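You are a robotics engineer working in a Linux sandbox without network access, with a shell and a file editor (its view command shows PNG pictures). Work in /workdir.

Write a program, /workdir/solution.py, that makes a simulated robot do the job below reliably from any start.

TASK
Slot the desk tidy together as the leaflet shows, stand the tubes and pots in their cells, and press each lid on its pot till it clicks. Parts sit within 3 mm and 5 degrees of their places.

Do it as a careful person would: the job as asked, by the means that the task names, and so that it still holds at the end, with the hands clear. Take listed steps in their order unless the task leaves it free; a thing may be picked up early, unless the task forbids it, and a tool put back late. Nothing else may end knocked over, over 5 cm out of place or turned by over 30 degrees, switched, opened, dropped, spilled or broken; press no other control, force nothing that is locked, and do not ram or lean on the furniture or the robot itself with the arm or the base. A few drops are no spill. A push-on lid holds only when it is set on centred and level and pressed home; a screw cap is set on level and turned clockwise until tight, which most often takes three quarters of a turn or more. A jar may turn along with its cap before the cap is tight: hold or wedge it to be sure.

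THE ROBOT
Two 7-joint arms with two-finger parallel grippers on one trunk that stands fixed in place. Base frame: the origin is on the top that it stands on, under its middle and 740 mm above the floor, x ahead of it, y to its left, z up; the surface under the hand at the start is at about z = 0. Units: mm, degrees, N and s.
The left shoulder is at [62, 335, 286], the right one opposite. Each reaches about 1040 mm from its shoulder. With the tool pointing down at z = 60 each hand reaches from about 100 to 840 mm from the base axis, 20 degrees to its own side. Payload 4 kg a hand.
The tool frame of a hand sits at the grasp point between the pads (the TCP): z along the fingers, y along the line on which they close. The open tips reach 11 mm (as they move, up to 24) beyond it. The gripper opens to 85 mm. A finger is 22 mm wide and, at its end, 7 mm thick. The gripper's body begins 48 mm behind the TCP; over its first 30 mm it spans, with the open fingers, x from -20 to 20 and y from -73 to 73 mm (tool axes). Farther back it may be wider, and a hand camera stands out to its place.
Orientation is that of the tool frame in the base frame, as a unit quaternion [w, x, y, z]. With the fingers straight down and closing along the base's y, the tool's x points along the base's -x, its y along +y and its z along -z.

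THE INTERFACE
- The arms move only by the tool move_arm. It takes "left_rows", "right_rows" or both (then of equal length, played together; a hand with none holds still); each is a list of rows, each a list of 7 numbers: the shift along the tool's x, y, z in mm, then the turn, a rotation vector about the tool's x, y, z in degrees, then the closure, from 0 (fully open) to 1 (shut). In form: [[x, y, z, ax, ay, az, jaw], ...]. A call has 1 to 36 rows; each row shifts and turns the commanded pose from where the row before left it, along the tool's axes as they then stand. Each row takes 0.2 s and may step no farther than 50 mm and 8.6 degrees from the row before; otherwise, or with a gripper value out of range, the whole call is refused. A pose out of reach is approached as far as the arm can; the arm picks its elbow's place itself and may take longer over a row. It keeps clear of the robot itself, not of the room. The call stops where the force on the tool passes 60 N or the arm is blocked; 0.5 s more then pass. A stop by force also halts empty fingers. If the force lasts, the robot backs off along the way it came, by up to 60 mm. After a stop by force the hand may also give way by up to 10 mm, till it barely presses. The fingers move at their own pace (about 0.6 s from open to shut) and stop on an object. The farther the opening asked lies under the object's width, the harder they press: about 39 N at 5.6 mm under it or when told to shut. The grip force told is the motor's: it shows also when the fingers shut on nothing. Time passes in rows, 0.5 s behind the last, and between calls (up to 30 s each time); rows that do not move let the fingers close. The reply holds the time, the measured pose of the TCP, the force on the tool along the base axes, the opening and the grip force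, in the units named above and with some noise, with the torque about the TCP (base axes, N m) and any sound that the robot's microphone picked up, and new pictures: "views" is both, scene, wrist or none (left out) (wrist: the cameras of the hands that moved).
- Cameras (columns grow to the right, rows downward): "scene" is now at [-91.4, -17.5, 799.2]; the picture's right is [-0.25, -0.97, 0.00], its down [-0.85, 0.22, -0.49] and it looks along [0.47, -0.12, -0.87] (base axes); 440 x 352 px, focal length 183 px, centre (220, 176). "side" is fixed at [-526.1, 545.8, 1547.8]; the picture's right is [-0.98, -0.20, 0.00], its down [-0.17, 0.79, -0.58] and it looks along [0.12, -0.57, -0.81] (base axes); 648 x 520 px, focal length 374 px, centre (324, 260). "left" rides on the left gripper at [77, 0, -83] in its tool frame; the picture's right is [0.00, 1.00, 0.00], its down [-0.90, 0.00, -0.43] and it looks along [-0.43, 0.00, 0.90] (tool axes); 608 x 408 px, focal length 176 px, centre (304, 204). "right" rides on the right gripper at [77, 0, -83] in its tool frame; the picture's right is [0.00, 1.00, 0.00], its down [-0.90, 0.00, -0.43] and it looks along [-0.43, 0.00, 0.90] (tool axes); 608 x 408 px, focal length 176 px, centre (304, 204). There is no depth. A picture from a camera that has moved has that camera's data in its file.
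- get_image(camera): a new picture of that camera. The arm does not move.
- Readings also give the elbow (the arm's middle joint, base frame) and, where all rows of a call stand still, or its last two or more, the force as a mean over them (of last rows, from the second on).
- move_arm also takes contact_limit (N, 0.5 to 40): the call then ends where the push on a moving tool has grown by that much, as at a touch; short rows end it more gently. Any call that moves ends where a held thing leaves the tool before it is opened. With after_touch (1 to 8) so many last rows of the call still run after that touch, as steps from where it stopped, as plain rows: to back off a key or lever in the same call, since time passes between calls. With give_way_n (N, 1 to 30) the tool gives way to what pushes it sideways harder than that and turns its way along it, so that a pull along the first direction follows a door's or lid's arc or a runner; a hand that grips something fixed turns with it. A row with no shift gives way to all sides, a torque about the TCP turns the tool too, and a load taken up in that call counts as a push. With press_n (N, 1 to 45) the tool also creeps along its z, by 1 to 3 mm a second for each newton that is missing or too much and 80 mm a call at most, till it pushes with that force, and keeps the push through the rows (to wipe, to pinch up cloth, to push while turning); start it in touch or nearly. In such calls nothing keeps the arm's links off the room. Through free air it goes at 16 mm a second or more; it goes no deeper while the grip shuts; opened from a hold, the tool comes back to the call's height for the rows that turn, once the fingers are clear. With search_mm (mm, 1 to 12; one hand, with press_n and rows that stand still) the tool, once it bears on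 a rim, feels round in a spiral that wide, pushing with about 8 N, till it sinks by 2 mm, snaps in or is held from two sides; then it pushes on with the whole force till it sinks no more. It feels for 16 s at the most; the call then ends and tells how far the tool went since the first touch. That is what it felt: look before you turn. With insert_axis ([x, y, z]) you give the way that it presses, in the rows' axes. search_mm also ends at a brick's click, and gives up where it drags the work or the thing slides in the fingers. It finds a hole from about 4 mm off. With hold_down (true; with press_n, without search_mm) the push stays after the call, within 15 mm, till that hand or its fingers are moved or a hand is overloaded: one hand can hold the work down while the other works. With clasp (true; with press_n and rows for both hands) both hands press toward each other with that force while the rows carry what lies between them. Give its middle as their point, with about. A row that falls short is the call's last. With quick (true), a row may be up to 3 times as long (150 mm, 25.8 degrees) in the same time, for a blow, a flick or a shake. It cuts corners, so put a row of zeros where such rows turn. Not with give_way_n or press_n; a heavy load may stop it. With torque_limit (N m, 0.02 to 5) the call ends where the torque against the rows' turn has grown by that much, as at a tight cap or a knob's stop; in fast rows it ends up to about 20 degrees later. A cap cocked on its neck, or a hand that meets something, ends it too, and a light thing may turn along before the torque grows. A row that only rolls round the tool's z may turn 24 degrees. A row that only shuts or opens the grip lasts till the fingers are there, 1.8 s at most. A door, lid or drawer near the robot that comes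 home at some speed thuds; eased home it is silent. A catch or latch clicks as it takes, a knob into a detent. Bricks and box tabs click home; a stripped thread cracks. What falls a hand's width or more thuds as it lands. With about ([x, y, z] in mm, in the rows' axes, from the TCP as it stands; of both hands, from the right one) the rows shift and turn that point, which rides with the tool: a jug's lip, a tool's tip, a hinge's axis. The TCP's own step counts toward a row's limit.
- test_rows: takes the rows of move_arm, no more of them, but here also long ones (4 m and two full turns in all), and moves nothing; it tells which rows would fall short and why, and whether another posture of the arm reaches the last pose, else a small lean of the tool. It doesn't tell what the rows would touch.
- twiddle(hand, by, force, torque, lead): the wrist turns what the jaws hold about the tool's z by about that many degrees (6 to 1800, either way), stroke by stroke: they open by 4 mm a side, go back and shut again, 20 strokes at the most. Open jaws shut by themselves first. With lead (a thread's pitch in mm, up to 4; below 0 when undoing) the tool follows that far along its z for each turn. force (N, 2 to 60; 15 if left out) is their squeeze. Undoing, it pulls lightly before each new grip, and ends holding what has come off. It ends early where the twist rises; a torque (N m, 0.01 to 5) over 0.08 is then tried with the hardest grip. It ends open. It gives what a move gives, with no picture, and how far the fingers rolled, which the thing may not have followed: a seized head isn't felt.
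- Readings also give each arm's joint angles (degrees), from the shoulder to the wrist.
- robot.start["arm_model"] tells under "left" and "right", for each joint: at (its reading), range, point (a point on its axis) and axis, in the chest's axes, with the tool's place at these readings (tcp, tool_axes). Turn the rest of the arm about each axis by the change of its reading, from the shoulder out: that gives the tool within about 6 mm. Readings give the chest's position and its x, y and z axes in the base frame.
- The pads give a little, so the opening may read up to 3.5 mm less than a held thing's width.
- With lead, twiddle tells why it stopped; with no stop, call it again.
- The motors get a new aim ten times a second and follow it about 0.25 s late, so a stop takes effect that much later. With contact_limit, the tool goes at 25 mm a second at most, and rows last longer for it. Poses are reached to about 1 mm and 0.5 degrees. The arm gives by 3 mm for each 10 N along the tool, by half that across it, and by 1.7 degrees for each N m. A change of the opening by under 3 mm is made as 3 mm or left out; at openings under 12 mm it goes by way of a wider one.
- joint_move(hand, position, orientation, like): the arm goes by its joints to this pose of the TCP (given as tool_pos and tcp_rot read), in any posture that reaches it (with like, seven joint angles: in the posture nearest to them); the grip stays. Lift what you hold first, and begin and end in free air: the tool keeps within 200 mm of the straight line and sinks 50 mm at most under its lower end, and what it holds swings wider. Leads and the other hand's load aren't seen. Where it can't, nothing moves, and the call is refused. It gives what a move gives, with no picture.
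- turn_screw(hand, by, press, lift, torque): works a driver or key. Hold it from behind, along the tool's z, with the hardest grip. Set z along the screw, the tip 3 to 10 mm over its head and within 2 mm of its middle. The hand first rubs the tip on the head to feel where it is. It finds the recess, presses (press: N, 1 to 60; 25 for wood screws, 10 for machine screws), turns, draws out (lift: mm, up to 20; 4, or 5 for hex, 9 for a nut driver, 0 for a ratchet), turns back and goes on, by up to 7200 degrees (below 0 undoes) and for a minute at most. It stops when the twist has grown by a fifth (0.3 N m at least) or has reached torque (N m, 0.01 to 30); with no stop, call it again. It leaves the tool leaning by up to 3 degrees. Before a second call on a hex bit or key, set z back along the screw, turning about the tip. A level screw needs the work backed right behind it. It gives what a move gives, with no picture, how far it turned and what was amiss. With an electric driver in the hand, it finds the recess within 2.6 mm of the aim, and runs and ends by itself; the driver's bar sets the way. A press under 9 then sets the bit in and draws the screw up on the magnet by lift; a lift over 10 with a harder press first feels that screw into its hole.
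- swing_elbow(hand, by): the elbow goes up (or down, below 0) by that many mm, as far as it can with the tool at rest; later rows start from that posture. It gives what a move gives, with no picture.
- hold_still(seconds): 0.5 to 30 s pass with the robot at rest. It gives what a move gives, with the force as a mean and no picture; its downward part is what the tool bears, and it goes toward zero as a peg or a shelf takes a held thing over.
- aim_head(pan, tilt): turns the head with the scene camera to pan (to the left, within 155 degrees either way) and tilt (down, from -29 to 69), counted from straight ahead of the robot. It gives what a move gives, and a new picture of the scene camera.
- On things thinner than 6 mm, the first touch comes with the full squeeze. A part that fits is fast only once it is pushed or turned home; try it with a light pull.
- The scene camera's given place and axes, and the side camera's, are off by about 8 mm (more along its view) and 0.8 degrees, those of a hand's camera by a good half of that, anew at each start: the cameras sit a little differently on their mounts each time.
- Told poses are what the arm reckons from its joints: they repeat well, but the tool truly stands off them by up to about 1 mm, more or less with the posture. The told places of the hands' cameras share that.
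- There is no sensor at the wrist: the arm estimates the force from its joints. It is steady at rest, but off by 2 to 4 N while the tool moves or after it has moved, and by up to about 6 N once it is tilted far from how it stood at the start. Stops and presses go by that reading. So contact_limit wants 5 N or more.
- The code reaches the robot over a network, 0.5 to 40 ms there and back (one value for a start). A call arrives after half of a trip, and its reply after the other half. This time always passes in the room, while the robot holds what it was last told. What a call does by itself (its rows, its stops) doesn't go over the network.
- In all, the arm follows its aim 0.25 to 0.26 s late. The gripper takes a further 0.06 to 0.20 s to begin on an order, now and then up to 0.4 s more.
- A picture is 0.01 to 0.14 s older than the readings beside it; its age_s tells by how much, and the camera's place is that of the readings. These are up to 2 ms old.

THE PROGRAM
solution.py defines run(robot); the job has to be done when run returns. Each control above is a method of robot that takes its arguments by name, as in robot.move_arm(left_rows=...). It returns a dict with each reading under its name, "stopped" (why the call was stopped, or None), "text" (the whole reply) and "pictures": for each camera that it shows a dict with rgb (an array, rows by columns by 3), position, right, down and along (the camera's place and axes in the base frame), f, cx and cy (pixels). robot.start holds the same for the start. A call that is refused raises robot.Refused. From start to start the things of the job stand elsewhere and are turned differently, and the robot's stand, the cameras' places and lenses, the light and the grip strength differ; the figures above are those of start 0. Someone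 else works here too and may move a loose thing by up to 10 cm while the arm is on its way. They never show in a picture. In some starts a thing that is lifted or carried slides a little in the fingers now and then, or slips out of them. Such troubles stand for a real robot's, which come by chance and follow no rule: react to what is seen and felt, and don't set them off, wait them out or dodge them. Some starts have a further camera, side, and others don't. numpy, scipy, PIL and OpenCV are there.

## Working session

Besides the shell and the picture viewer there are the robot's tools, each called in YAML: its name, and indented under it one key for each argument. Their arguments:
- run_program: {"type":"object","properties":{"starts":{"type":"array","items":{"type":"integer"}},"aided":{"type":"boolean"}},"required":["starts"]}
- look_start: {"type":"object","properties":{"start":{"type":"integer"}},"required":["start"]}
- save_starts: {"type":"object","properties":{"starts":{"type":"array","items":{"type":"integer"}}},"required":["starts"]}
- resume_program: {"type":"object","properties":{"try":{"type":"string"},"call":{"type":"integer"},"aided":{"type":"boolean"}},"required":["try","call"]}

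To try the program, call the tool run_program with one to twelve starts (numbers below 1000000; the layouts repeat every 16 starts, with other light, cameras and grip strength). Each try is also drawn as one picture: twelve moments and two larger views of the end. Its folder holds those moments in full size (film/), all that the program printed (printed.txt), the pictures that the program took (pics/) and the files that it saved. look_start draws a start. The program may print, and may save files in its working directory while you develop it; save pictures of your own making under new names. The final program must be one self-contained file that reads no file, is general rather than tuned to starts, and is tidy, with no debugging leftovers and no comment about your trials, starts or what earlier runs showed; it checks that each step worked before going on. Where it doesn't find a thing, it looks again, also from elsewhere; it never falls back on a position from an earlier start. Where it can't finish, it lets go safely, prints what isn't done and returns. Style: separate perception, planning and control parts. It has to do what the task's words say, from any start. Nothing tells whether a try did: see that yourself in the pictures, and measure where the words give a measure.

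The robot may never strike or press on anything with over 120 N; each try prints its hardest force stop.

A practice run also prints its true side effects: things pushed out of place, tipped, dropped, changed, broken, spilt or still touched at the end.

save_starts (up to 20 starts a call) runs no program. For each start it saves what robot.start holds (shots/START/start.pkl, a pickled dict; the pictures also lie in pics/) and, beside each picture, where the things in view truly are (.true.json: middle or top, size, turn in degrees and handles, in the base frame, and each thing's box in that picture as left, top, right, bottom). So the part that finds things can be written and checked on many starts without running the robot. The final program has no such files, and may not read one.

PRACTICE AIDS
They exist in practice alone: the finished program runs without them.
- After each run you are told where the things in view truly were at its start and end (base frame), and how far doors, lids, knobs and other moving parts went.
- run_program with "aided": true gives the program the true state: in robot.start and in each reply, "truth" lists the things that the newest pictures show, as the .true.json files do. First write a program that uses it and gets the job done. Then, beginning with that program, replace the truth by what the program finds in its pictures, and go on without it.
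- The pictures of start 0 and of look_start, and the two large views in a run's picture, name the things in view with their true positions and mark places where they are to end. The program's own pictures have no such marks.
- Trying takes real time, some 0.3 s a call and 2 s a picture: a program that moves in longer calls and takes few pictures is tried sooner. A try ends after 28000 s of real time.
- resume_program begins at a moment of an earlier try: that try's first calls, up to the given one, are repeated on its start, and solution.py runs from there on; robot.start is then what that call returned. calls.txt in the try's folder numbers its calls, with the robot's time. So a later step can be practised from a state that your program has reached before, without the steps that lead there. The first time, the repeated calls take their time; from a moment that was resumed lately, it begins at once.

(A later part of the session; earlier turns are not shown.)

```bash
cd /workdir; head -92 $(ls -d runs/* | tail -1)/printed.txt | tr -s ' ' | cut -c1-130
```

```text
left -> [350 100 200] err [-0.3 -0.1 0.2] 0.21 [27.0, 16.4, -14.3, 109.2, 5.2, 55.0, 106.2] F [2.0, 0.1, 0.1] open 85.2
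[0.15 0. 0. 0. 0. 0. ] [0. 0. 0.] [0. 0. 0.]
[0.3 0. 0. 0. 0. 0. ] [0. 0. 0.] [0. 0. 0.]
[0.45 0. 0. 0. 0. 0. ] [0. 0. 0.] [0. 0. 0.]
[0.6 0. 0. 0. 0. 0. ] [0. 0. 0.] [0. 0. 0.]
[0.75 0. 0. 0. 0. 0. ] [0. 0. 0.] [0. 0. 0.]
[0.9 0. 0. 0. 0. 0. ] [0. 0. 0.] [0. 0. 0.]
[1.05 0. 0. 0. 0. 0. ] [0. 0. 0.] [0. 0. 0.]
[1.2 0. 0. 0. 0. 0. ] [0. 0. 0.] [0. 0. 0.]
[1.35 0. 0. 0. 0. 0. ] [ 0.6 -0.7 -0. ] [0. 0. 0.]
[1.5 0. 0. 0. 0. 0. ] [ 0.6 -0.6 0.1] [0. 0. 0.]
[1.65 0. 0. 0. 0. 0. ] [ 1.1 -0.2 -0. ] [0. 0. 0.]
[1.8 0. 0. 0. 0. 0. ] [ 1. -0.2 0.2] [0. 0. 0.]
[1.95 0. 0. 0. 0. 0. ] [ 1. -0.2 0.2] [0. 0. 0.]
[2.1 0. 0. 0. 0. 0. ] [ 1. -0.2 0.1] [0. 0. 0.]
[2.25 0. 0. 0. 0. 0. ] [ 1. -0.2 0.2] [0. 0. 0.]
[2.4 0. 0. 0. 0. 0. ] [ 1. -0.2 0.2] [0. 0. 0.]
[2.55 0. 0. 0. 0. 0. ] [ 1. -0.2 0.1] [0. 0. 0.]
[2.7 0. 0. 0. 0. 0. ] [ 1. -0.2 0.1] [0. 0. 0.]
[2.85 0. 0. 0. 0. 0. ] [ 2.8 -0.1 0.1] [0. 0. 0.]
[3. 0. 0. 0. 0. 0.] [ 2.7 -0.2 -0.1] [0. 0. 0.]
[2.85 0. 0. 0. 0. 0. ] [ 2.7 -0.2 -0. ] [0. 0. 0.]
[2.7 0. 0. 0. 0. 0. ] [ 2.7 -0.2 -0. ] [0. 0. 0.]
[2.55 0. 0. 0. 0. 0. ] [ 2.7 -0.2 -0. ] [0. 0. 0.]
[2.4 0. 0. 0. 0. 0. ] [2.1 0.2 0.1] [0. 0. 0.]
[2.25 0. 0. 0. 0. 0. ] [ 2.2 0.1 -0. ] [0. 0. 0.]
[2.1 0. 0. 0. 0. 0. ] [ 2.2 0.1 -0. ] [0. 0. 0.]
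[1.95 0. 0. 0. 0. 0. ] [2.1 0.1 0.1] [0. 0. 0.]
[1.8 0. 0. 0. 0. 0. ] [2.1 0.1 0.1] [0. 0. 0.]
[1.65 0. 0. 0. 0. 0. ] [2.1 0.1 0.1] [0. 0. 0.]
[1.5 0. 0. 0. 0. 0. ] [ 0.4 -0.1 0.1] [0. 0. 0.]
[1.35 0. 0. 0. 0. 0. ] [ 0.6 -0. 0.1] [0. 0. 0.]
[1.2 0. 0. 0. 0. 0. ] [ 0.5 -0.1 0.1] [0. 0. 0.]
[1.05 0. 0. 0. 0. 0. ] [ 0.5 -0.1 0.1] [0. 0. 0.]
[0.9 0. 0. 0. 0. 0. ] [ 0.5 -0.1 0.1] [0. 0. 0.]
[0.75 0. 0. 0. 0. 0. ] [ 0.5 -0.1 0.1] [0. 0. 0.]
[0.6 0. 0. 0. 0. 0. ] [ 0.5 -0.1 0.1] [0. 0. 0.]
[0.45 0. 0. 0. 0. 0. ] [ 0.5 -0.1 0.1] [0. 0. 0.]
[0.3 0. 0. 0. 0. 0. ] [ 0.5 -0.1 0.1] [0. 0. 0.]
[0.15 0. 0. 0. 0. 0. ] [ 0.5 -0.1 0.1] [0. 0. 0.]
[0. 0. 0. 0. 0. 0.] [ 0.5 -0.1 0.1] [0. 0. 0.]
rot
[0. 0. 0. 0. 0.1 0. ] [ 0.5 -0.1 0.1] [0. 0. 0.]
[0. 0. 0. 0. 0.2 0. ] [ 0.5 -0.1 0.1] [0. 0. 0.]
[0. 0. 0. 0. 0.3 0. ] [0.4 0.1 0.2] [ 0.4 0.3 -0. ]
[0. 0. 0. 0. 0.4 0. ] [ 0.3 -0.2 -0.1] [0. 0.7 0. ]
[0. 0. 0. 0. 0.5 0. ] [ 0.4 -0. 0.2] [0. 0.7 0. ]
[0. 0. 0. 0. 0.6 0. ] [ 0.4 -0. 0.1] [0. 0.7 0. ]
[0. 0. 0. 0. 0.7 0. ] [ 0.4 -0. 0.1] [0. 0.7 0. ]
[0. 0. 0. 0. 0.8 0. ] [ 0.4 -0. 0.1] [0. 0.7 0. ]
[0. 0. 0. 0. 0.9 0. ] [ 0.4 -0. 0.1] [0. 0.7 0. ]
[0. 0. 0. 0. 1. 0.] [0.5 0.2 0.3] [0.3 1. 0. ]
[0. 0. 0. 0. 1.1 0. ] [ 0.1 -0.3 -0.2] [0.1 1.4 0. ]
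[0. 0. 0. 0. 1.2 0. ] [0.2 0. 0.2] [-0. 1.4 0. ]
[0. 0. 0. 0. 1.1 0. ] [0.2 0. 0.2] [-0. 1.4 0. ]
[0. 0. 0. 0. 1. 0.] [0.2 0. 0.1] [-0. 1.4 0. ]
[0. 0. 0. 0. 0.9 0. ] [0.2 0. 0.1] [-0. 1.4 0. ]
[0. 0. 0. 0. 0.8 0. ] [0.3 0.1 0.3] [0. 0.7 0. ]
[0. 0. 0. 0. 0.7 0. ] [ 0.4 -0. 0.1] [0. 0.7 0. ]
[0. 0. 0. 0. 0.6 0. ] [ 0.4 -0. 0.2] [0. 0.7 0. ]
[0. 0. 0. 0. 0.5 0. ] [ 0.4 -0. 0.2] [0. 0.7 0. ]
[0. 0. 0. 0. 0.4 0. ] [ 0.4 -0. 0.2] [0. 0.7 0. ]
[0. 0. 0. 0. 0.3 0. ] [ 0.4 -0. 0.2] [0. 0.7 0. ]
[0. 0. 0. 0. 0.2 0. ] [ 0.4 -0. 0.2] [0. 0.7 0. ]
[0. 0. 0. 0. 0.1 0. ] [ 0.1 0.2 -0.8] [-0.1 0.2 0. ]
[0. 0. 0. 0. 0. 0.] [ 0.2 0.1 -0.8] [-0.1 0.2 0. ]
down
[0. 0. 1. 0. 0. 0.] [0.1 0.2 1. ] [-0.1 0.2 0. ]
[0. 0. 2. 0. 0. 0.] [0.2 0.1 2.3] [-0.1 0.2 0. ]
[0. 0. 3. 0. 0. 0.] [-0. 0.1 3. ] [-0.1 0.2 0. ]
[0. 0. 4. 0. 0. 0.] [ 0.1 -0.2 4.1] [-0.1 0.2 0. ]
[0. 0. 5. 0. 0. 0.] [-0. 0.2 5.2] [-0.1 0.2 0. ]
[0. 0. 6. 0. 0. 0.] [ 0.2 -0. 5.9] [-0.1 0.2 0. ]
[0. 0. 7. 0. 0. 0.] [0.2 0. 6.6] [-0.1 0.2 0. ]
[0. 0. 8. 0. 0. 0.] [0.1 0.1 8. ] [-0.1 0.2 0. ]
[0. 0. 9. 0. 0. 0.] [0.1 0.1 9. ] [-0.1 0.2 0. ]
[ 0. 0. 10. 0. 0. 0.] [-0.2 0.1 10.1] [-0.1 0.2 0. ]
back and forth
[ 0. 0.2 10.2] [-0.1 0.2 0. ]
[0.1 0.4 9.9] [-0.1 0.2 0. ]
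[-0.1 -0.3 9.9] [-0.1 0.2 0. ]
[ 0.5 -0.6 10.1] [-0.1 0.2 0. ]
[-0.2 0.4 10.2] [-0.1 0.2 0. ]
[ 0.2 0.1 10.3] [-0.1 0.2 0. ]
press
[ 0.5 0.1 12.5] [-0.1 0.2 0. ] None
[ 0.2 -0.1 14.9] [-0.1 0.2 0. ] None
[ 0.2 -0.4 18.5] [-0.1 0.2 0. ] None
[ 0.2 -0.2 21.3] [-0.1 0.2 0. ] None
time: 66.2
left_tool_pos: [349.8, 99.7, 178.8]
left_tcp_rot: [-0.001, -0.259, 0.966, 0.001]
```

```bash
mkdir -p /workdir/dev/src && cd /workdir/dev/src && cat > 00_head.py <<'E'
"""Assembles the desk tidy: panels into the base, tubes and pots into their cells, lids on the pots.

Units are mm, degrees and N.  A hand's heading is the compass direction in which its camera looks
when the fingers point down.  The base's own axes are u (across the grooves) and v (along them,
away from the red edge).
"""
import math
from dataclasses import dataclass, field

import cv2
import numpy as np
from scipy.optimize import least_squares
from scipy.spatial.transform import Rotation

# ======================================================================================
# Geometry
# ======================================================================================

DOWN = np.diag([-1.0, 1.0, -1.0])
UP = np.array([0.0, 0.0, 1.0])


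def wrap(angle):
    return (angle + 180.0) % 360.0 - 180.0


def turn(vector):
    return Rotation.from_rotvec(vector, degrees=True).as_matrix()


def turn_vector(matrix):
    return Rotation.from_matrix(matrix).as_rotvec(degrees=True)


def about_z(angle):
    c, s = math.cos(math.radians(angle)), math.sin(math.radians(angle))
    return np.array([[c, -s, 0.0], [s, c, 0.0], [0.0, 0.0, 1.0]])


def bearing(vector):
    return math.degrees(math.atan2(vector[1], vector[0]))


def unit(vectors):
    return vectors / np.maximum(np.linalg.norm(vectors, axis=-1, keepdims=True), 1e-9)


@dataclass
class Pose:
    """A rigid frame: its origin and its axes (columns)."""
    pos: np.ndarray
    rot: np.ndarray

    def __post_init__(self):
        self.pos = np.array(self.pos, float)

    def __matmul__(self, other):
        return Pose(self.apply(other.pos), self.rot @ other.rot)

    def apply(self, points):
        return np.asarray(points, float) @ self.rot.T + self.pos

    def local(self, points):
        return (np.asarray(points, float) - self.pos) @ self.rot

    def inverse(self):
        return Pose(-self.pos @ self.rot, self.rot.T)

    def shifted(self, by):
        return Pose(self.pos + by, self.rot)

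    def at_height(self, z):
        return Pose([self.pos[0], self.pos[1], z], self.rot)

    def nudged(self, six):
        """The frame after a shift and a turn in its own axes."""
        return self @ Pose(six[:3], turn(six[3:]))

    @property
    def yaw(self):
        return bearing(self.rot[:, 0])

    @property
    def heading(self):
        return bearing(self.rot[:, 1]) - 90.0


def level(x, y, z, yaw=0.0):
    return Pose([x, y, z], about_z(yaw))


def pointing_down(pos, heading, lean=0.0):
    """A tool pose with the fingers down, leaning toward the heading by so many degrees."""
    return Pose(pos, about_z(heading) @ turn([0.0, -lean, 0.0]) @ DOWN)


@dataclass
class Box:
    pose: Pose
    half: np.ndarray

    def corners(self):
        signs = np.array([[x, y, z] for x in (-1, 1) for y in (-1, 1) for z in (-1, 1)])
        return self.pose.apply(signs * self.half)

    def hides(self, eye, points, margin=0.0):
        """Which of the points the box hides from the eye."""
        start = self.pose.local(eye)
        way = self.pose.local(points) - start
        way[np.abs(way) < 1e-9] = 1e-9
        half = np.asarray(self.half) + margin
        a, b = (-half - start) / way, (half - start) / way
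        enter, leave = np.minimum(a, b).max(-1), np.maximum(a, b).min(-1)
        return (enter < leave) & (enter < 1.0) & (leave > 0.0)

    def distance(self, points):
        outside = np.abs(self.pose.local(points)) - self.half
        return np.linalg.norm(np.maximum(outside, 0.0), axis=-1) + np.minimum(outside.max(-1), 0.0)


def box_between(low, high, frame=None):
    low, high = np.array(low, float), np.array(high, float)
    pose = Pose((low + high) / 2, np.eye(3))
    return Box(frame @ pose if frame else pose, np.abs(high - low) / 2)


E
cat > 05_robot.py <<'E'
# ======================================================================================
# The gripper
# ======================================================================================

FULL_OPENING = 85.0
CAMERA_MOUNT = Pose([77.0, 0.0, -82.6], np.array([[0.0, 1.0, 0.0], [-0.9026, 0.0, -0.4305],
                                                  [-0.4305, 0.0, 0.9026]]).T)


def tip_reach(opening):
    """How far the finger tips stand beyond the TCP."""
    return float(np.interp(opening, [0, 20, 45, 55, 70, 85], [24.3, 24.2, 22.0, 20.2, 16.5, 11.0]))


def gripper_boxes(opening, tool=None):
    """The hand as boxes, in the tool's frame or round the given tool pose."""
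    tip, gap = tip_reach(opening), opening / 2
    boxes = [box_between([-20, -42, -100], [20, 42, -48], tool),
             box_between([-38, -38, -200], [38, 38, -90], tool),
             box_between([-56, -18, -125], [-30, 18, -77], tool)]
    knuckle = 63 + 0.12 * opening
    for side in (-1, 1):
        spans = [(11, gap, gap + 7.5, tip - 7, tip), (11, gap, gap + 12.5, tip - 42, tip - 7),
                 (14, gap, gap + 33, tip - 54, tip - 42)]
        for share in (0.25, 0.5, 0.75, 1.0):
            inner = gap + (5 - gap) * share
            outer = gap + 33 + (knuckle - gap - 33) * share
            top = tip - 54 + (-90 - tip + 54) * share
            bottom = tip - 54 + (-90 - tip + 54) * (share - 0.25)
            spans.append((19.5, inner, outer, top, bottom))
        boxes += [box_between([-x, side * y0, z0], [x, side * y1, z1], tool) for x, y0, y1, z0, z1 in spans]
    return boxes


E
cat > 20_view.py <<'E'
# ======================================================================================
# Perception: pictures and the fitting of edges
# ======================================================================================

class View:
    """A picture of a hand's camera, with the pose of the tool at which it was taken."""

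    def __init__(self, picture, tool, opening, mount):
        self.rgb = np.asarray(picture["rgb"], np.float32)
        self.focal = float(picture["f"])
        self.centre = np.array([picture["cx"] - 0.5, picture["cy"] - 0.5])
        self.tool, self.opening = tool, opening
        self.remount(mount)

    def remount(self, mount):
        self.mount = mount
        self.camera = self.tool @ mount
        self.free = self._free_pixels()

    def _free_pixels(self):
        """The pixels that the hand itself does not cover."""
        covered = np.zeros(self.rgb.shape[:2], np.uint8)
        for box in gripper_boxes(self.opening):
            corners = box.corners()
            corners[:, 2] = np.maximum(corners[:, 2], -90.0)
            pixels = self.project(corners, self.mount)
            cv2.fillConvexPoly(covered, cv2.convexHull(np.round(pixels).astype(np.int32)), 1)
        covered = cv2.dilate(covered, np.ones((7, 7), np.uint8))
        covered[:3], covered[-3:], covered[:, :3], covered[:, -3:] = 1, 1, 1, 1
        return 1 - covered

    def project(self, points, camera=None):
        local = (camera or self.camera).local(points)
        return self.centre + self.focal * local[..., :2] / np.maximum(local[..., 2:], 1.0)

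    def pick(self, image, pixels, method=cv2.INTER_LINEAR):
        """The image's values at any array of pixel positions."""
        pixels = np.clip(pixels, -50, 5000).astype(np.float32)
        flat = pixels.reshape(len(pixels), -1, 2)
        values = cv2.remap(image, flat[..., 0], flat[..., 1], method)
        return values.reshape(pixels.shape[:-1] + image.shape[2:])

    def sees(self, points, blockers=(), margin=1.5):
        seen = self.pick(self.free, self.project(points), cv2.INTER_NEAREST) > 0
        for blocker in blockers:
            seen &= ~blocker.hides(self.camera.pos, points, margin)
        return seen


@dataclass
class Edges:
    """Points on a thing's edges, in its own frame.

    Across each edge, going the way of `across`, the colour mix `mix` (weights of the logarithms
    of red, green and blue) falls."""
    points: np.ndarray
    along: np.ndarray
    across: np.ndarray
    mix: np.ndarray
    label: np.ndarray

    def __add__(self, other):
        return Edges(*(np.concatenate(pair) for pair in zip(vars(self).values(), vars(other).values())))

    def __radd__(self, nothing):
        return self

    def __getitem__(self, chosen):
        return Edges(*(values[chosen] for values in vars(self).values()))

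    def __len__(self):
        return len(self.points)


BRIGHTNESS = (0.3, 0.5, 0.2)
REDNESS = (1.0, -1.0, 0.0)
GREENNESS = (0.0, 1.0, 0.0)


def line_edge(start, end, across, mix=BRIGHTNESS, label=0, spacing=5.0):
    start, end = np.array(start, float), np.array(end, float)
    count = max(1, round(np.linalg.norm(end - start) / spacing))
    share = (np.arange(count)[:, None] + 0.5) / count
    return Edges(start + share * (end - start), np.tile(unit(end - start), (count, 1)),
                 np.tile(np.array(across, float), (count, 1)), np.tile(mix, (count, 1)), np.full(count, label))


def circle_edge(radius, z, outward, mix=BRIGHTNESS, label=0, count=48):
    angle = np.arange(count) * 2 * np.pi / count
    radial = np.stack([np.cos(angle), np.sin(angle), 0 * angle], -1)
    return Edges(radius * radial + z * UP, np.cross(UP, radial), outward * radial,
                 np.tile(mix, (count, 1)), np.full(count, label))


@dataclass
class Match:
    """Where a picture shows the edge points that it could show."""
    view: View
    edges: Edges
    pixels: np.ndarray
    normals: np.ndarray
    expected: int

    def misfit(self, pose, camera=None):
        """How far each point lies outside its edge in the picture, in pixels."""
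        shown = self.view.project(pose.apply(self.edges.points), camera)
        return ((shown - self.pixels) * self.normals).sum(-1)


def match_edges(view, edges, pose, reach, blockers=(), contrast=0.06):
    """Looks, up to `reach` pixels to either side of each edge point, for the steepest fall."""
    edges = edges[view.sees(pose.apply(edges.points), blockers)]
    if not len(edges):
        return Match(view, edges, np.zeros((0, 2)), np.zeros((0, 2)), 0)
    world = pose.apply(edges.points)
    pixels = view.project(world)
    along = unit(view.project(world + 0.1 * edges.along @ pose.rot.T) - pixels)
    normals = np.stack([-along[:, 1], along[:, 0]], -1)
    normals *= np.sign(((view.project(world + 0.1 * edges.across @ pose.rot.T) - pixels) * normals).sum(-1))[:, None]
    offsets = np.arange(-reach - 1.0, reach + 1.01, 0.25)
    grid = (pixels[:, None, None] + offsets[None, :, None, None] * normals[:, None, None]
            + np.arange(-1.5, 1.6)[None, None, :, None] * along[:, None, None])
    colours = view.pick(view.rgb, grid, cv2.INTER_CUBIC).mean(2)
    scale = colours.mean(1, keepdims=True) + 12.0
    profile = (colours / scale * edges.mix[:, None]).sum(-1)
    fall = profile[:, :-6] - profile[:, 6:]
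    offsets = offsets[3:-3]
    peak = (fall[:, 1:-1] >= fall[:, :-2]) & (fall[:, 1:-1] >= fall[:, 2:])
    nearness = 1.0 - 0.4 * (offsets[1:-1] / reach) ** 2
    best = (fall[:, 1:-1] * peak * nearness).argmax(1) + 1
    index = np.arange(len(best))
    before, at, after = fall[index, best - 1], fall[index, best], fall[index, best + 1]
    found = offsets[best] + 0.125 * np.clip((before - after) / np.minimum(before - 2 * at + after, -1e-9), -2, 2)
    good = peak[index, best - 1] & (at > contrast)
    return Match(view, edges[good], (pixels + found[:, None] * normals)[good], normals[good], len(edges))


@dataclass
class Fit:
    pose: Pose
    matches: list

    def share(self, *labels, within=0.9):
        """The share of the edge points in view that lie on an edge of the picture."""
        return self.count(*labels, within=within) / max(1, sum(match.expected for match in self.matches))

    def count(self, *labels, within=0.9):
        return sum(int(((np.abs(match.misfit(self.pose)) < within)
                        & (np.isin(match.edges.label, labels) | (not labels))).sum()) for match in self.matches)


FLAT = (60.0, 60.0, 0.0, 0.0, 0.0, 30.0)


def fit_edges(views, edges, guess, slack=FLAT, reaches=(5, 3, 2), blockers=(), contrast=0.06):
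    """Moves a thing from the guess till its edges lie on those of the pictures.

    `slack` tells how far it is expected to be off, along and about each of its own axes."""
    slack = np.array(slack, float)
    loose = slack > 0
    change, matches = np.zeros(loose.sum()), []

    def moved(values):
        six = np.zeros(6)
        six[loose] = values
        return guess.nudged(six)

    def misfits(values):
        pose = moved(values)
        return np.concatenate([match.misfit(pose) for match in matches] + [0.5 * values / slack[loose]])

    for reach in reaches:
        pose = moved(change)
        matches = [match_edges(view, edges(view, pose) if callable(edges) else edges, pose, reach, blockers, contrast)
                   for view in views]
        change = least_squares(misfits, change, loss="cauchy", f_scale=reach / 4, max_nfev=25, xtol=1e-4).x
    return Fit(moved(change), matches)


E
cat > 10_kit.py <<'E'
# ======================================================================================
# The kit
# ======================================================================================

PITCH = 56.0
BOARD = 4.0
BASE_HALF = (100.0, 75.5)
BASE_TOP = 15.0
GROOVE_FLOOR = 6.0
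GROOVE_HALF = (3.3, 68.5)
GROOVES = (-1.5 * PITCH, -0.5 * PITCH, 0.5 * PITCH, 1.5 * PITCH)

E
cat > 25_base.py <<'E'
GROOVE_EDGE, SIDE_EDGE, BACK_EDGE, RED_EDGE = range(4)
GLARE = 0.3


def base_edges():
    (hu, hv), (gu, gv), z = BASE_HALF, GROOVE_HALF, BASE_TOP
    edges = sum(line_edge([u + s * gu, -gv + 5, z], [u + s * gu, gv - 5, z], [-s, 0, 0], label=GROOVE_EDGE)
                for u in GROOVES for s in (-1, 1))
    edges += sum(line_edge([s * hu, -gv + 4, z], [s * hu, hv - 4, z], [s, 0, 0], label=SIDE_EDGE) for s in (-1, 1))
    edges += line_edge([-hu + 4, hv, z], [hu - 4, hv, z], [0, 1, 0], label=BACK_EDGE, spacing=3)
    edges += sum(line_edge([u + 7, -gv, z], [u + PITCH - 7, -gv, z], [0, -1, 0], GREENNESS, RED_EDGE, 3)
                 for u in GROOVES[:-1])
    return edges + line_edge([-hu + 4, -hv, z], [hu - 4, -hv, z], [0, -1, 0], REDNESS, RED_EDGE, 3)


BASE_EDGES = base_edges()


def calibrate(views, base):
    """The camera's true mount and the base's pose, from views of the bare base."""
    start = views[0].mount
    places = [fit_edges([view], BASE_EDGES, base, (60, 60, 8, 0, 0, 30), (7, 5, 3, 2)) for view in views]
    matches = [place.matches[0] for place in places if place.share() > 0.5]
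    slack = np.array([5.0, 5.0, 8.0, 1.0, 1.0, 1.0, 50.0, 50.0, 0.1, 30.0, 1.0])

    def unpack(values):
        return start.nudged(values[:6]), base.nudged([*values[6:9], 0.0, 0.0, values[9]])

    def misfits(values):
        mount, pose = unpack(values)
        return np.concatenate([match.misfit(pose, match.view.tool @ mount) + values[10] * (match.edges.mix[:, 1] > 0)
                               for match in matches])

    values = np.zeros(11)
    for scale in (2.0, 0.5, 0.4):
        values = least_squares(lambda v: np.r_[misfits(v), 0.3 * v / slack], values, loss="soft_l1", f_scale=scale).x
        mount, pose = unpack(values)
        for view in views:
            view.remount(mount)
        matches = [match_edges(view, BASE_EDGES, pose, 2) for view in views]
    return mount, Fit(pose, matches)


E
cat > 40_arm.py <<'E'
# ======================================================================================
# Control
# ======================================================================================

class Arm:
    """One arm: its readings, its moves and its camera."""

    def __init__(self, robot, side):
        self.robot, self.side = robot, side
        self.mirror = 1.0 if side == "left" else -1.0
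        self.mount = CAMERA_MOUNT
        self.reply = robot.start
        self.aim = self.pose
        self.asked = self.opening
        joints = np.array(robot.start["arm_model"][side]["point"]) + robot.start["chest position"]
        self.shoulder = np.array([*joints[0, :2], joints[1, 2]])
        self.upper_arm = np.linalg.norm(joints[3] - joints[1])
        self.forearm = np.linalg.norm(joints[5] - joints[3])
        self.hand_length = np.linalg.norm(self.pose.pos - joints[5])

    @property
    def pose(self):
        w, x, y, z = self.reply[f"{self.side}_tcp_rot"]
        return Pose(self.reply[f"{self.side}_tool_pos"], Rotation.from_quat([x, y, z, w]).as_matrix())

    @property
    def opening(self):
        return self.reply[f"{self.side}_opening"]

    @property
    def force(self):
        return np.array(self.reply[f"{self.side}_contact_force"])

    @property
    def joints(self):
        return np.array(self.reply[f"{self.side}_joint angles"])

    def posture(self, tool):
        """The joint angles for a pose with the fingers down and the elbow up; None out of reach."""
        wrist = tool.pos - self.hand_length * tool.rot[:, 2] - self.shoulder
        span, a, b = np.linalg.norm(wrist), self.upper_arm, self.forearm
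        bend = (span ** 2 - a ** 2 - b ** 2) / (2 * a * b)
        if not -0.81 < bend < 0.97:
            return None
        elbow = math.degrees(math.acos(bend))
        lift = math.degrees(math.acos(wrist[2] / span) - math.acos((span ** 2 + a ** 2 - b ** 2) / (2 * a * span)))
        way = bearing(wrist)
        return np.array([-self.mirror * way, lift, 0.0, elbow, 0.0, 180.0 - lift - elbow,
                         wrap(180.0 + self.mirror * (way - tool.heading))])

    def _rows(self, poses):
        closure = float(np.clip(1.0 - self.asked / FULL_OPENING, 0.0, 1.0))
        rows, before = [], self.aim
        for pose in poses:
            step = before.inverse() @ pose
            rows.append([*map(float, step.pos), *map(float, turn_vector(step.rot)), closure])
            before = pose
        return rows

    def follow(self, poses, **options):
        """Moves through the poses, one a row.  Returns why it stopped early, or None."""
        for first in range(0, len(poses), 36):
            part = poses[first:first + 36]
            self.reply = self.robot.move_arm(**{f"{self.side}_rows": self._rows(part)}, **options)
            self.aim = part[-1]
            off = self.aim.inverse() @ self.pose
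            if (self.reply["stopped"] or "press_n" in options or np.linalg.norm(off.pos) > 6.0
                    or np.linalg.norm(turn_vector(off.rot)) > 3.0):
                self.aim = self.pose
            if self.reply["stopped"]:
                return self.reply["stopped"]
        return None

    def line_to(self, goal, step=40.0, spin=None):
        """Poses along the straight way to the goal; `spin` is the turn about the vertical on the way."""
        start = self.aim
        spin = wrap(goal.heading - start.heading) if spin is None else spin
        rest = turn_vector((about_z(spin) @ start.rot).T @ goal.rot)
        count = max(1, math.ceil(max(np.linalg.norm(goal.pos - start.pos) / step,
                                     (abs(spin) + np.linalg.norm(rest)) / 8.4)))
        return [Pose(start.pos + share * (goal.pos - start.pos), about_z(share * spin) @ start.rot @ turn(share * rest))
                for share in np.arange(1, count + 1) / count]

    def move(self, goal, step=40.0, **options):
        return self.follow(self.line_to(goal, step), **options)

    def settle(self, goal, within=0.5, angle=0.4, tries=4):
        """Trims the aim till the measured pose is at the goal."""
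        for _ in range(tries):
            shift, twist = goal.pos - self.pose.pos, turn_vector(goal.rot @ self.pose.rot.T)
            if np.linalg.norm(shift[:2]) < within and abs(shift[2]) < 1.0 and np.abs(twist).max() < angle:
                break
            trim = np.where(np.abs(twist) < 0.8 * angle, 0.0, 0.7 * twist)
            self.move(Pose(self.aim.pos + 0.7 * shift, turn(trim) @ self.aim.rot))
            self.aim = Pose(self.aim.pos - 0.35 * shift, turn(-0.5 * trim) @ self.aim.rot) if False else self.aim

    def grip(self, opening):
        self.asked = opening
        self.follow([self.aim] * 3)

    def look(self):
        self.follow([self.aim], views="wrist")
        picture = self.reply["pictures"][self.side]
        axes = np.array([picture["right"], picture["down"], picture["along"]]).T
        tool = Pose(self.pose.pos, Rotation.from_matrix(axes @ CAMERA_MOUNT.rot.T).as_matrix())
        return View(picture, tool, self.opening, self.mount)

    def swing_to(self, goal):
        """Goes to the pose by the joints, into the posture with the elbow up."""
        x, y, z, w = Rotation.from_matrix(goal.rot).as_quat()
        self.reply = self.robot.joint_move(hand=self.side, position=goal.pos.tolist(), orientation=[w, x, y, z],
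                                           like=self.posture(goal).tolist())
        self.aim = self.pose

    def travel(self, goal):
        wanted = self.posture(goal)
        spin = -self.mirror * (wanted[6] - self.joints[6] + wanted[0] - self.posture(self.aim)[0])
        spin += wrap(goal.heading - self.aim.heading - spin)
        return self.follow(self.line_to(goal, spin=spin))


E
cd /workdir; cat > dev/rec.py <<'E'


# ---- development recorder ----
import pickle as _pk, sys as _sys, time as _tm
_LOG=[]
_look=Arm.look
def _rec_look(self,*a,**k):
    v=_look(self,*a,**k)
    f=_sys._getframe(1); tags=[]
    while f and len(tags)<4: tags.append(f.f_code.co_name); f=f.f_back
    with open('views.pkl','ab') as fh:
        _pk.dump(dict(tag='<'.join(tags),side=self.side,rgb=v.rgb.astype(np.uint8),f=v.focal,tool=(v.tool.pos,v.tool.rot),opening=v.opening,
                  mount=(self.mount.pos,self.mount.rot),time=self.reply['time'],truth=self.reply.get('truth')),fh)
    return v
Arm.look=_rec_look
np.set_printoptions(precision=2,suppress=True,linewidth=200)
def show(a,tag=''):
    r=a.reply; s=a.side
    d=a.aim.inverse()@a.pose
    extra=[l for l in r['text'].split('\n') if not l.startswith(('left_','right_','time','chest','head','left joints','right joints'))]
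    print(f"{r['time']:.1f}",tag,s,a.pose.pos,'hd %.1f'%a.pose.heading,'off',d.pos,turn_vector(d.rot),'F',r[s+'_contact_force'],'T',r[s+'_wrist_torque'],'op',a.opening,r[s+'_grasp_force'],extra or '')
E
cat > dev/build.sh <<'E'
#!/bin/bash
cd /workdir; cat dev/src/*.py "$@" > solution.py; python3 -c "import ast;ast.parse(open('solution.py').read())" && wc -l solution.py
E
chmod +x dev/build.sh
cat > dev/e5.py <<'E'
def eye(target,heading,lean,dist,side=0,look=15):
    t=pointing_down([0,0,0],heading,lean)
    d=about_z(heading)@turn([0,-(lean+look),0])@np.array([0,0,-1.])
    return t.shifted(np.array(target)-d*dist-t.rot@CAMERA_MOUNT.pos+side*t.rot[:,1])
def run(robot):
    T=robot.start['truth']; T=T['things'] if isinstance(T,dict) else T
    b=[t for t in T if t['name']=='grooved base'][0]
    base=level(*b['centre'][:2],0,b['yaw'])
    L,R=Arm(robot,'left'),Arm(robot,'right')
    R.swing_to(pointing_down([330,-480,300],180)); print(R.joints,R.posture(R.pose))
    L.swing_to(pointing_down([350,0,280],90)); print(L.joints,L.posture(L.pose))
    c=base.apply([0,0,15])
    way=bearing(c-L.shoulder)
    views=[]
    for hd,lean,dist,side in [(60,0,260,-60),(60,-15,230,60),(150,10,250,60),(150,-10,220,-60),(240,0,230,0),(300,0,230,0)]:
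        L.travel(eye(c,way+hd,lean,dist,side)); show(L); print(L.joints); views.append(L.look())
    t=_tm.time(); L.mount,fit=calibrate(views,base); print(_tm.time()-t)
    d=CAMERA_MOUNT.inverse()@L.mount; print('mount',d.pos,turn_vector(d.rot),'base',fit.pose.pos,fit.pose.yaw,fit.share())
    for v in views:
        f=fit_edges([v],BASE_EDGES,fit.pose,(60,60,5,0,0,30)); print(f.pose.pos,f.pose.yaw,f.share())
    for g in [eye([355,112,15],90,0,240),eye([355,112,15],180,0,240),eye([470,-100,15],180,0,240),eye([470,-100,15],90,0,240),eye([355,112,15],0,0,240)]:
        L.travel(g); L.look(); print(L.joints)
    L.asked=22
    L.move(pointing_down([355,61,125],0)); L.look()
    g=pointing_down([355,61,62-20+24],0)
    L.move(g,step=15); L.settle(g); show(L,'at'); L.look()
    L.grip(0); show(L,'grip'); L.look()
    L.move(L.aim.shifted([0,0,15]),step=5); show(L,'up'); 
    L.move(L.aim.shifted([0,0,100])); show(L,'up'); L.look()
    g=pointing_down(fit.pose.apply([84,0,15+36+24+25]),fit.pose.yaw+90)
    L.travel(g.at_height(180)); print(L.joints); L.move(g); L.look()
    L.move(g.shifted(fit.pose.rot@[-28,0,0])); L.look()
    L.move(g.shifted(fit.pose.rot@[-28,20,-15])); L.look()
    L.move(g.shifted(fit.pose.rot@[0,0,-18])); L.look()
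    print(L.reply['truth'])
E
dev/build.sh dev/rec.py dev/e5.py
```

```text
571 solution.py
```

run_program:
  starts: [0]
  aided: true

```text
start 0: the program ran to its end; ended at 72 s after 45 calls; force stops 0; side effects: tidy cross is still touched; picture: runs/007_start0/film.png
truly, at the start (base frame, mm): grooved base middle [230.0, -117.0, 8.0], turned -6.0 degrees; sloping panel middle [355.0, 163.0, 43.0], turned -90.0 degrees; sloping panel middle [355.0, 129.0, 43.0], turned -90.0 degrees; sloping panel middle [355.0, 95.0, 43.0], turned -90.0 degrees; sloping panel middle [355.0, 61.0, 43.0], turned -90.0 degrees; low slotted panel middle [436.0, -100.0, 23.0], turned -90.0 degrees; medium slotted panel middle [470.0, -100.0, 30.0], turned -90.0 degrees; tall slotted panel middle [504.0, -100.0, 37.0], turned -90.0 degrees; blue pen tube middle [424.0, -285.0, 56.0], turned 99.0 degrees; teal pen tube middle [391.0, -382.0, 50.0], turned 6.0 degrees; purple pen tube middle [110.0, -248.0, 44.0], turned -104.0 degrees; red little pot middle [177.0, -351.0, 31.0], turned -178.0 degrees; orange little pot middle [299.0, -243.0, 31.0], turned -86.0 degrees; yellow little pot middle [489.0, -409.0, 31.0], turned 30.0 degrees; red pot lid middle [193.0, 123.0, 13.0], turned -98.0 degrees; orange pot lid middle [482.0, 180.0, 13.0], turned 17.0 degrees
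truly, at the end (base frame, mm): grooved base middle [230.0, -117.0, 8.0], turned -6.0 degrees; sloping panel middle [355.0, 163.0, 43.0], turned -90.0 degrees; sloping panel middle [355.0, 129.0, 43.0], turned -90.0 degrees; sloping panel middle [355.0, 95.0, 43.0], turned -90.0 degrees; sloping panel middle [313.0, -127.0, 59.0], turned -5.0 degrees; low slotted panel middle [436.0, -100.0, 23.0], turned -90.0 degrees; medium slotted panel middle [470.0, -100.0, 30.0], turned -90.0 degrees; tall slotted panel middle [504.0, -100.0, 37.0], turned -90.0 degrees; blue pen tube middle [424.0, -285.0, 56.0], turned 99.0 degrees; teal pen tube middle [391.0, -382.0, 50.0], turned 6.0 degrees; purple pen tube middle [110.0, -248.0, 44.0], turned -104.0 degrees; red little pot middle [177.0, -351.0, 31.0], turned -178.0 degrees; orange little pot middle [299.0, -243.0, 31.0], turned -86.0 degrees; yellow little pot middle [489.0, -409.0, 31.0], turned 30.0 degrees; red pot lid middle [193.0, 123.0, 13.0], turned -98.0 degrees; orange pot lid middle [482.0, 180.0, 13.0], turned 17.0 degrees
14 -0.59] F [0.2, 1.9, -0.2] T [-0.2, -0.05, -0.13] op 4.0 34.8 
62.3 up left [355.   60.8 181.7] hd 0.2 off [ 2.09 -1.54 -0.58] [ 0.12  0.14 -0.47] F [2.1, 1.3, 0.4] T [-0.1, 0.29, -0.07] op 4.0 35.8 
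[60.6 35.1 -0.3 81.5 -0.1 63.4 34.7]
[{'name': 'grooved base', 'centre': [230.0, -117.0, 8.0], 'size': [200.0, 151.0, 15.0], 'yaw': -6.0, 'tilt': 0, 'foot_top_z': [0.0, 15.0]}, {'name': 'sloping panel', 'centre': [355.0, 163.0, 43.0], 'size': [4.0, 136.0, 73.0], 'yaw': -90.0, 'tilt': 0, 'foot_top_z': [6.0, 79.0]}, {'name': 'sloping panel', 'centre': [355.0, 129.0, 43.0], 'size': [4.0, 136.0, 73.0], 'yaw': -90.0, 'tilt': 0, 'foot_top_z': [6.0, 79.0]}, {'name': 'sloping panel', 'centre': [355.0, 95.0, 43.0], 'size': [4.0, 136.0, 73.0], 'yaw': -90.0, 'tilt': 0, 'foot_top_z': [6.0, 79.0]}, {'name': 'sloping panel', 'centre': [313.0, -127.0, 59.0], 'size': [4.0, 136.0, 73.0], 'yaw': -5.0, 'tilt': 1, 'foot_top_z': [22.0, 96.0]}, {'name': 'low slotted panel', 'centre': [436.0, -100.0, 23.0], 'size': [192.0, 4.0, 34.0], 'yaw': -90.0, 'tilt': 0, 'foot_top_z': [6.0, 40.0]}, {'name': 'medium slotted panel', 'centre': [470.0, -100.0, 30.0], 'size': [192.0, 4.0, 48.0], 'yaw': -90.0, 'tilt': 0, 'foot_top_z': [6.0, 54.0]}, {'name': 'tall slotted panel', 'centre': [504.0, -100.0, 37.0], 'size': [192.0, 4.0, 62.0], 'yaw': -90.0, 'tilt': 0, 'foot_top_z': [6.0, 68.0]}, {'name': 'blue pen tube', 'centre': [424.0, -285.0, 56.0], 'size': [44.0, 44.0, 112.0], 'yaw': 99.0, 'tilt': 0, 'foot_top_z': [0.0, 112.0]}, {'name': 'teal pen tube', 'centre': [391.0, -382.0, 50.0], 'size': [44.0, 44.0, 100.0], 'yaw': 6.0, 'tilt': 0, 'foot_top_z': [0.0, 100.0]}, {'name': 'purple pen tube', 'centre': [110.0, -248.0, 44.0], 'size': [44.0, 44.0, 88.0], 'yaw': -104.0, 'tilt': 0, 'foot_top_z': [0.0, 88.0]}, {'name': 'red little pot', 'centre': [177.0, -351.0, 31.0], 'size': [44.0, 44.0, 62.0], 'yaw': -178.0, 'tilt': 0, 'foot_top_z': [0.0, 62.0]}, {'name': 'orange little pot', 'centre': [299.0, -243.0, 31.0], 'size':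 [44.0, 44.0, 62.0], 'yaw': -86.0, 'tilt': 0, 'foot_top_z': [0.0, 62.0]}, {'name': 'yellow little pot', 'centre': [489.0, -409.0, 31.0], 'size': [44.0, 44.0, 62.0], 'yaw': 30.0, 'tilt': 0, 'foot_top_z': [0.0, 62.0]}, {'name': 'red pot lid', 'centre': [193.0, 123.0, 13.0], 'size': [44.0, 44.0, 26.0], 'yaw': -98.0, 'tilt': 0, 'foot_top_z': [0.0, 26.0]}, {'name': 'orange pot lid', 'centre': [482.0, 180.0, 13.0], 'size': [44.0, 44.0, 26.0], 'yaw': 17.0, 'tilt': 0, 'foot_top_z': [0.0, 26.0]}]
```

```bash
cd /workdir; head -92 $(ls -d runs/* | tail -1)/printed.txt | tr -s ' ' | cut -c1-200
```

```text
[-15.3 1.1 14.6 106.9 -0.5 72.2 29.8] [-29.29 1.46 0. 106.48 0. 72.07 29.17]
[47. 19.4 -2.2 87.9 1. 72.7 40.8] [48.81 19.23 0. 88.06 0. 72.71 41.35]
18.2 left [ 229.8 -179.3 183.9] hd -9.2 off [-0.02 -1.54 -0.36] [0.13 0.22 0.01] F [1.9, 0.6, -0.5] T [0.01, 0.32, 0.07] op 85.2 0.1 
[ 57.3 39.2 -25.2 77.3 16.7 67.1 105.3]
20.2 left [291. -66. 145.3] hd -9.0 off [0.87 0.07 0.22] [ 0.3 0.08 -0.1 ] F [1.2, 2.4, -0.2] T [-0.2, 0.21, 0.0] op 85.2 0.0 
[ 34.3 41.1 -31.1 86.6 8.6 66.4 124.6]
24.3 left [ 167.6 -123.7 174.7] hd 81.2 off [ 0.87 0.54 -1.27] [-0.25 0.16 -0.35] F [1.3, 0.3, 1.3] T [0.0, 0.22, -0.06] op 85.2 0.0 
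[77.4 35. -2.1 83.8 4.6 70.7 17.7]
26.4 left [295.5 -85.3 139.3] hd 81.1 off [0.55 0.39 0.25] [-0.39 0.04 -0.33] F [1.6, 0.8, 0.3] T [-0.03, 0.13, -0.06] op 85.2 0.1 
[ 51. 29.3 -6.7 102.8 -5.7 41. 46.2]
30.0 left [ 212.4 -115.5 155.6] hd -188.7 off [-0.14 1.32 -1.04] [-0.14 -0.33 -0.45] F [0.0, 1.1, -1.0] T [-0.01, -0.01, 0.02] op 85.2 0.0 
[ 85.5 31.6 22.5 95.3 -14.5 56. -49.2]
32.8 left [ 217.9 -132.1 155.4] hd -128.8 off [-1.88 0.16 -0.84] [-0.01 -0.26 -0.35] F [0.8, -0.7, 0.4] T [0.19, 0.18, -0.05] op 85.2 0.1 
[ 94.7 36.2 38.3 92.3 -25.2 60.3 -100.4]
0.3243441581726074
mount [ 0.82 -1.51 7.34] [-0.04 0.21 -0.29] base [ 230.35 -117.42 0.14] -5.699341902672663 0.9211568938193344
[ 230.34 -117.91 0.85] -5.666080169559379 0.9929245283018868
[ 230.49 -117.11 0.61] -5.6942673146195695 0.9628712871287128
[ 230.28 -117.4 0.2 ] -5.628674096935472 0.9599056603773585
[ 230.34 -117.53 0.5 ] -5.772173495994854 0.9198113207547169
[ 230.42 -117.28 1.08] -5.741132508935732 0.8207547169811321
[ 230.44 -116.98 1.19] -5.666276461096433 0.8679245283018868
[ 40.6 17.4 7.8 115.5 -3.5 47.3 59. ]
[ 59.3 18. 27.5 116.6 -11.6 47.9 -25.2]
[ 59.2 44.9 24.3 68.4 -18.3 70.4 -35.2]
[46.3 43.8 2.3 67.8 -2.1 68.5 46.1]
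[ 18.2 21.5 -22. 111.1 10.1 49.2 134.1]
56.7 at left [354.8 61.2 65.6] hd 0.2 off [ 2.3 -1.14 0.52] [ 0.01 0.25 -0.47] F [1.2, 0.7, 0.3] T [-0.04, 0.21, 0.02] op 22.4 0.1 
59.4 grip left [354.8 61.2 65.7] hd 0.2 off [ 2.3 -1.14 0.42] [ 0.12 0.14 -0.47] F [1.4, 0.2, 0.5] T [-0.04, 0.22, 0.01] op 4.0 34.9 
61.2 up left [354.9 61.6 80.9] hd 0.3 off [ 2.2 -0.74 0.22] [ 0.01 0.14 -0.59] F [0.2, 1.9, -0.2] T [-0.2, -0.05, -0.13] op 4.0 34.8 
62.3 up left [355. 60.8 181.7] hd 0.2 off [ 2.09 -1.54 -0.58] [ 0.12 0.14 -0.47] F [2.1, 1.3, 0.4] T [-0.1, 0.29, -0.07] op 4.0 35.8 
[60.6 35.1 -0.3 81.5 -0.1 63.4 34.7]
[{'name': 'grooved base', 'centre': [230.0, -117.0, 8.0], 'size': [200.0, 151.0, 15.0], 'yaw': -6.0, 'tilt': 0, 'foot_top_z': [0.0, 15.0]}, {'name': 'sloping panel', 'centre': [355.0, 163.0, 43.0], 's
```

```bash
cd /workdir; cat > dev/dv.py <<'E'
import sys,pickle,glob,numpy as np,cv2,types,os
sys.path.insert(0,'/workdir/dev')
src=''.join(open(f).read() for f in sorted(glob.glob('/workdir/dev/src/*.py')))
open('/tmp/sol_mod.py','w').write(src); sys.path.insert(0,'/tmp')
from sol_mod import *
from vt import save
np.set_printoptions(precision=2,suppress=True,linewidth=200)
def rundir(n): return sorted(glob.glob(f'/workdir/runs/{int(n):03d}_*'))[0]
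def views(n,mount=None):
    out=[]
    with open(rundir(n)+'/views.pkl','rb') as fh:
        while True:
            try: d=pickle.load(fh)
            except EOFError: break
            v=View(dict(rgb=d['rgb'],f=d['f'],cx=304,cy=204),Pose(*d['tool']),d['opening'],Pose(*d['mount']))
            v.tag,v.side,v.time,v.truth=d['tag'],d['side'],d['time'],d['truth']; out.append(v)
    for s in('left','right'):
        vs=[v for v in out if v.side==s]
        for v in vs: v.remount(vs[-1].mount)
    return out
def pic(v,sc=1.5,crop=None,gain=1,pts=(),mask=False,text=None):
    im=v.rgb.copy()
    if gain!=1: im=255*(im/255)**(1/gain)
    if mask: im[v.free==0]=im[v.free==0]*[1,.6,.6]+[40,0,0]
    x0,y0,x1,y1=crop or (0,0,608,408)
    im=np.clip(cv2.resize(im[y0:y1,x0:x1],None,fx=sc,fy=sc,interpolation=cv2.INTER_CUBIC),0,255).astype(np.uint8)
    for P,col in pts:
        P=np.asarray(P,float)
        if not len(P): continue
        q=v.project(P) if P.shape[-1]==3 else P
        for a in q.reshape(-1,2):
            if np.abs(a).max()<3000: cv2.circle(im,(int(((a[0]+.5-x0)*sc-.5)*16),int(((a[1]+.5-y0)*sc-.5)*16)),16,col,-1,cv2.LINE_AA,4)
    if text: cv2.putText(im,str(text),(3,14),0,0.5,(255,255,0),1)
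    return im
def flat(v,frame,ur,vr,res=4,gain=1,grid=10):
    a=np.arange(ur[0],ur[1],1/res);b=np.arange(vr[1],vr[0],-1/res)
    P=frame.apply(np.stack(np.broadcast_arrays(a[None],b[:,None],0.),-1))
    im=np.clip(v.pick(v.rgb,v.project(P),cv2.INTER_CUBIC),0,255)
    im=(255*(im/255.)**(1/gain)).astype(np.uint8)
    if grid:
        for g in range(int(np.ceil(ur[0]/grid))*grid,int(ur[1]),grid):
            c=int((g-ur[0])*res); cv2.putText(im,str(g),(c-10,12),0,0.33,(0,255,255),1)
            for h in range(int(np.ceil(vr[0]/grid))*grid,int(vr[1]),grid):
                r=int((vr[1]-h)*res); cv2.circle(im,(c,r),1,(0,255,255),-1)
        for h in range(int(np.ceil(vr[0]/grid))*grid,int(vr[1]),grid):
            r=int((vr[1]-h)*res); cv2.putText(im,str(h),(2,r+4),0,0.33,(0,255,255),1)
    return im
E
cat > dev/t.py <<'E'
from dv import *
V=views(7); print(len(V))
save('pics/m.png',[pic(V[i],1,mask=i in(6,15),text=i) for i in (6,7,8,9,10,11,12,13,14,15,16,18)],3)
E
python3 dev/t.py
```

```text
19
```

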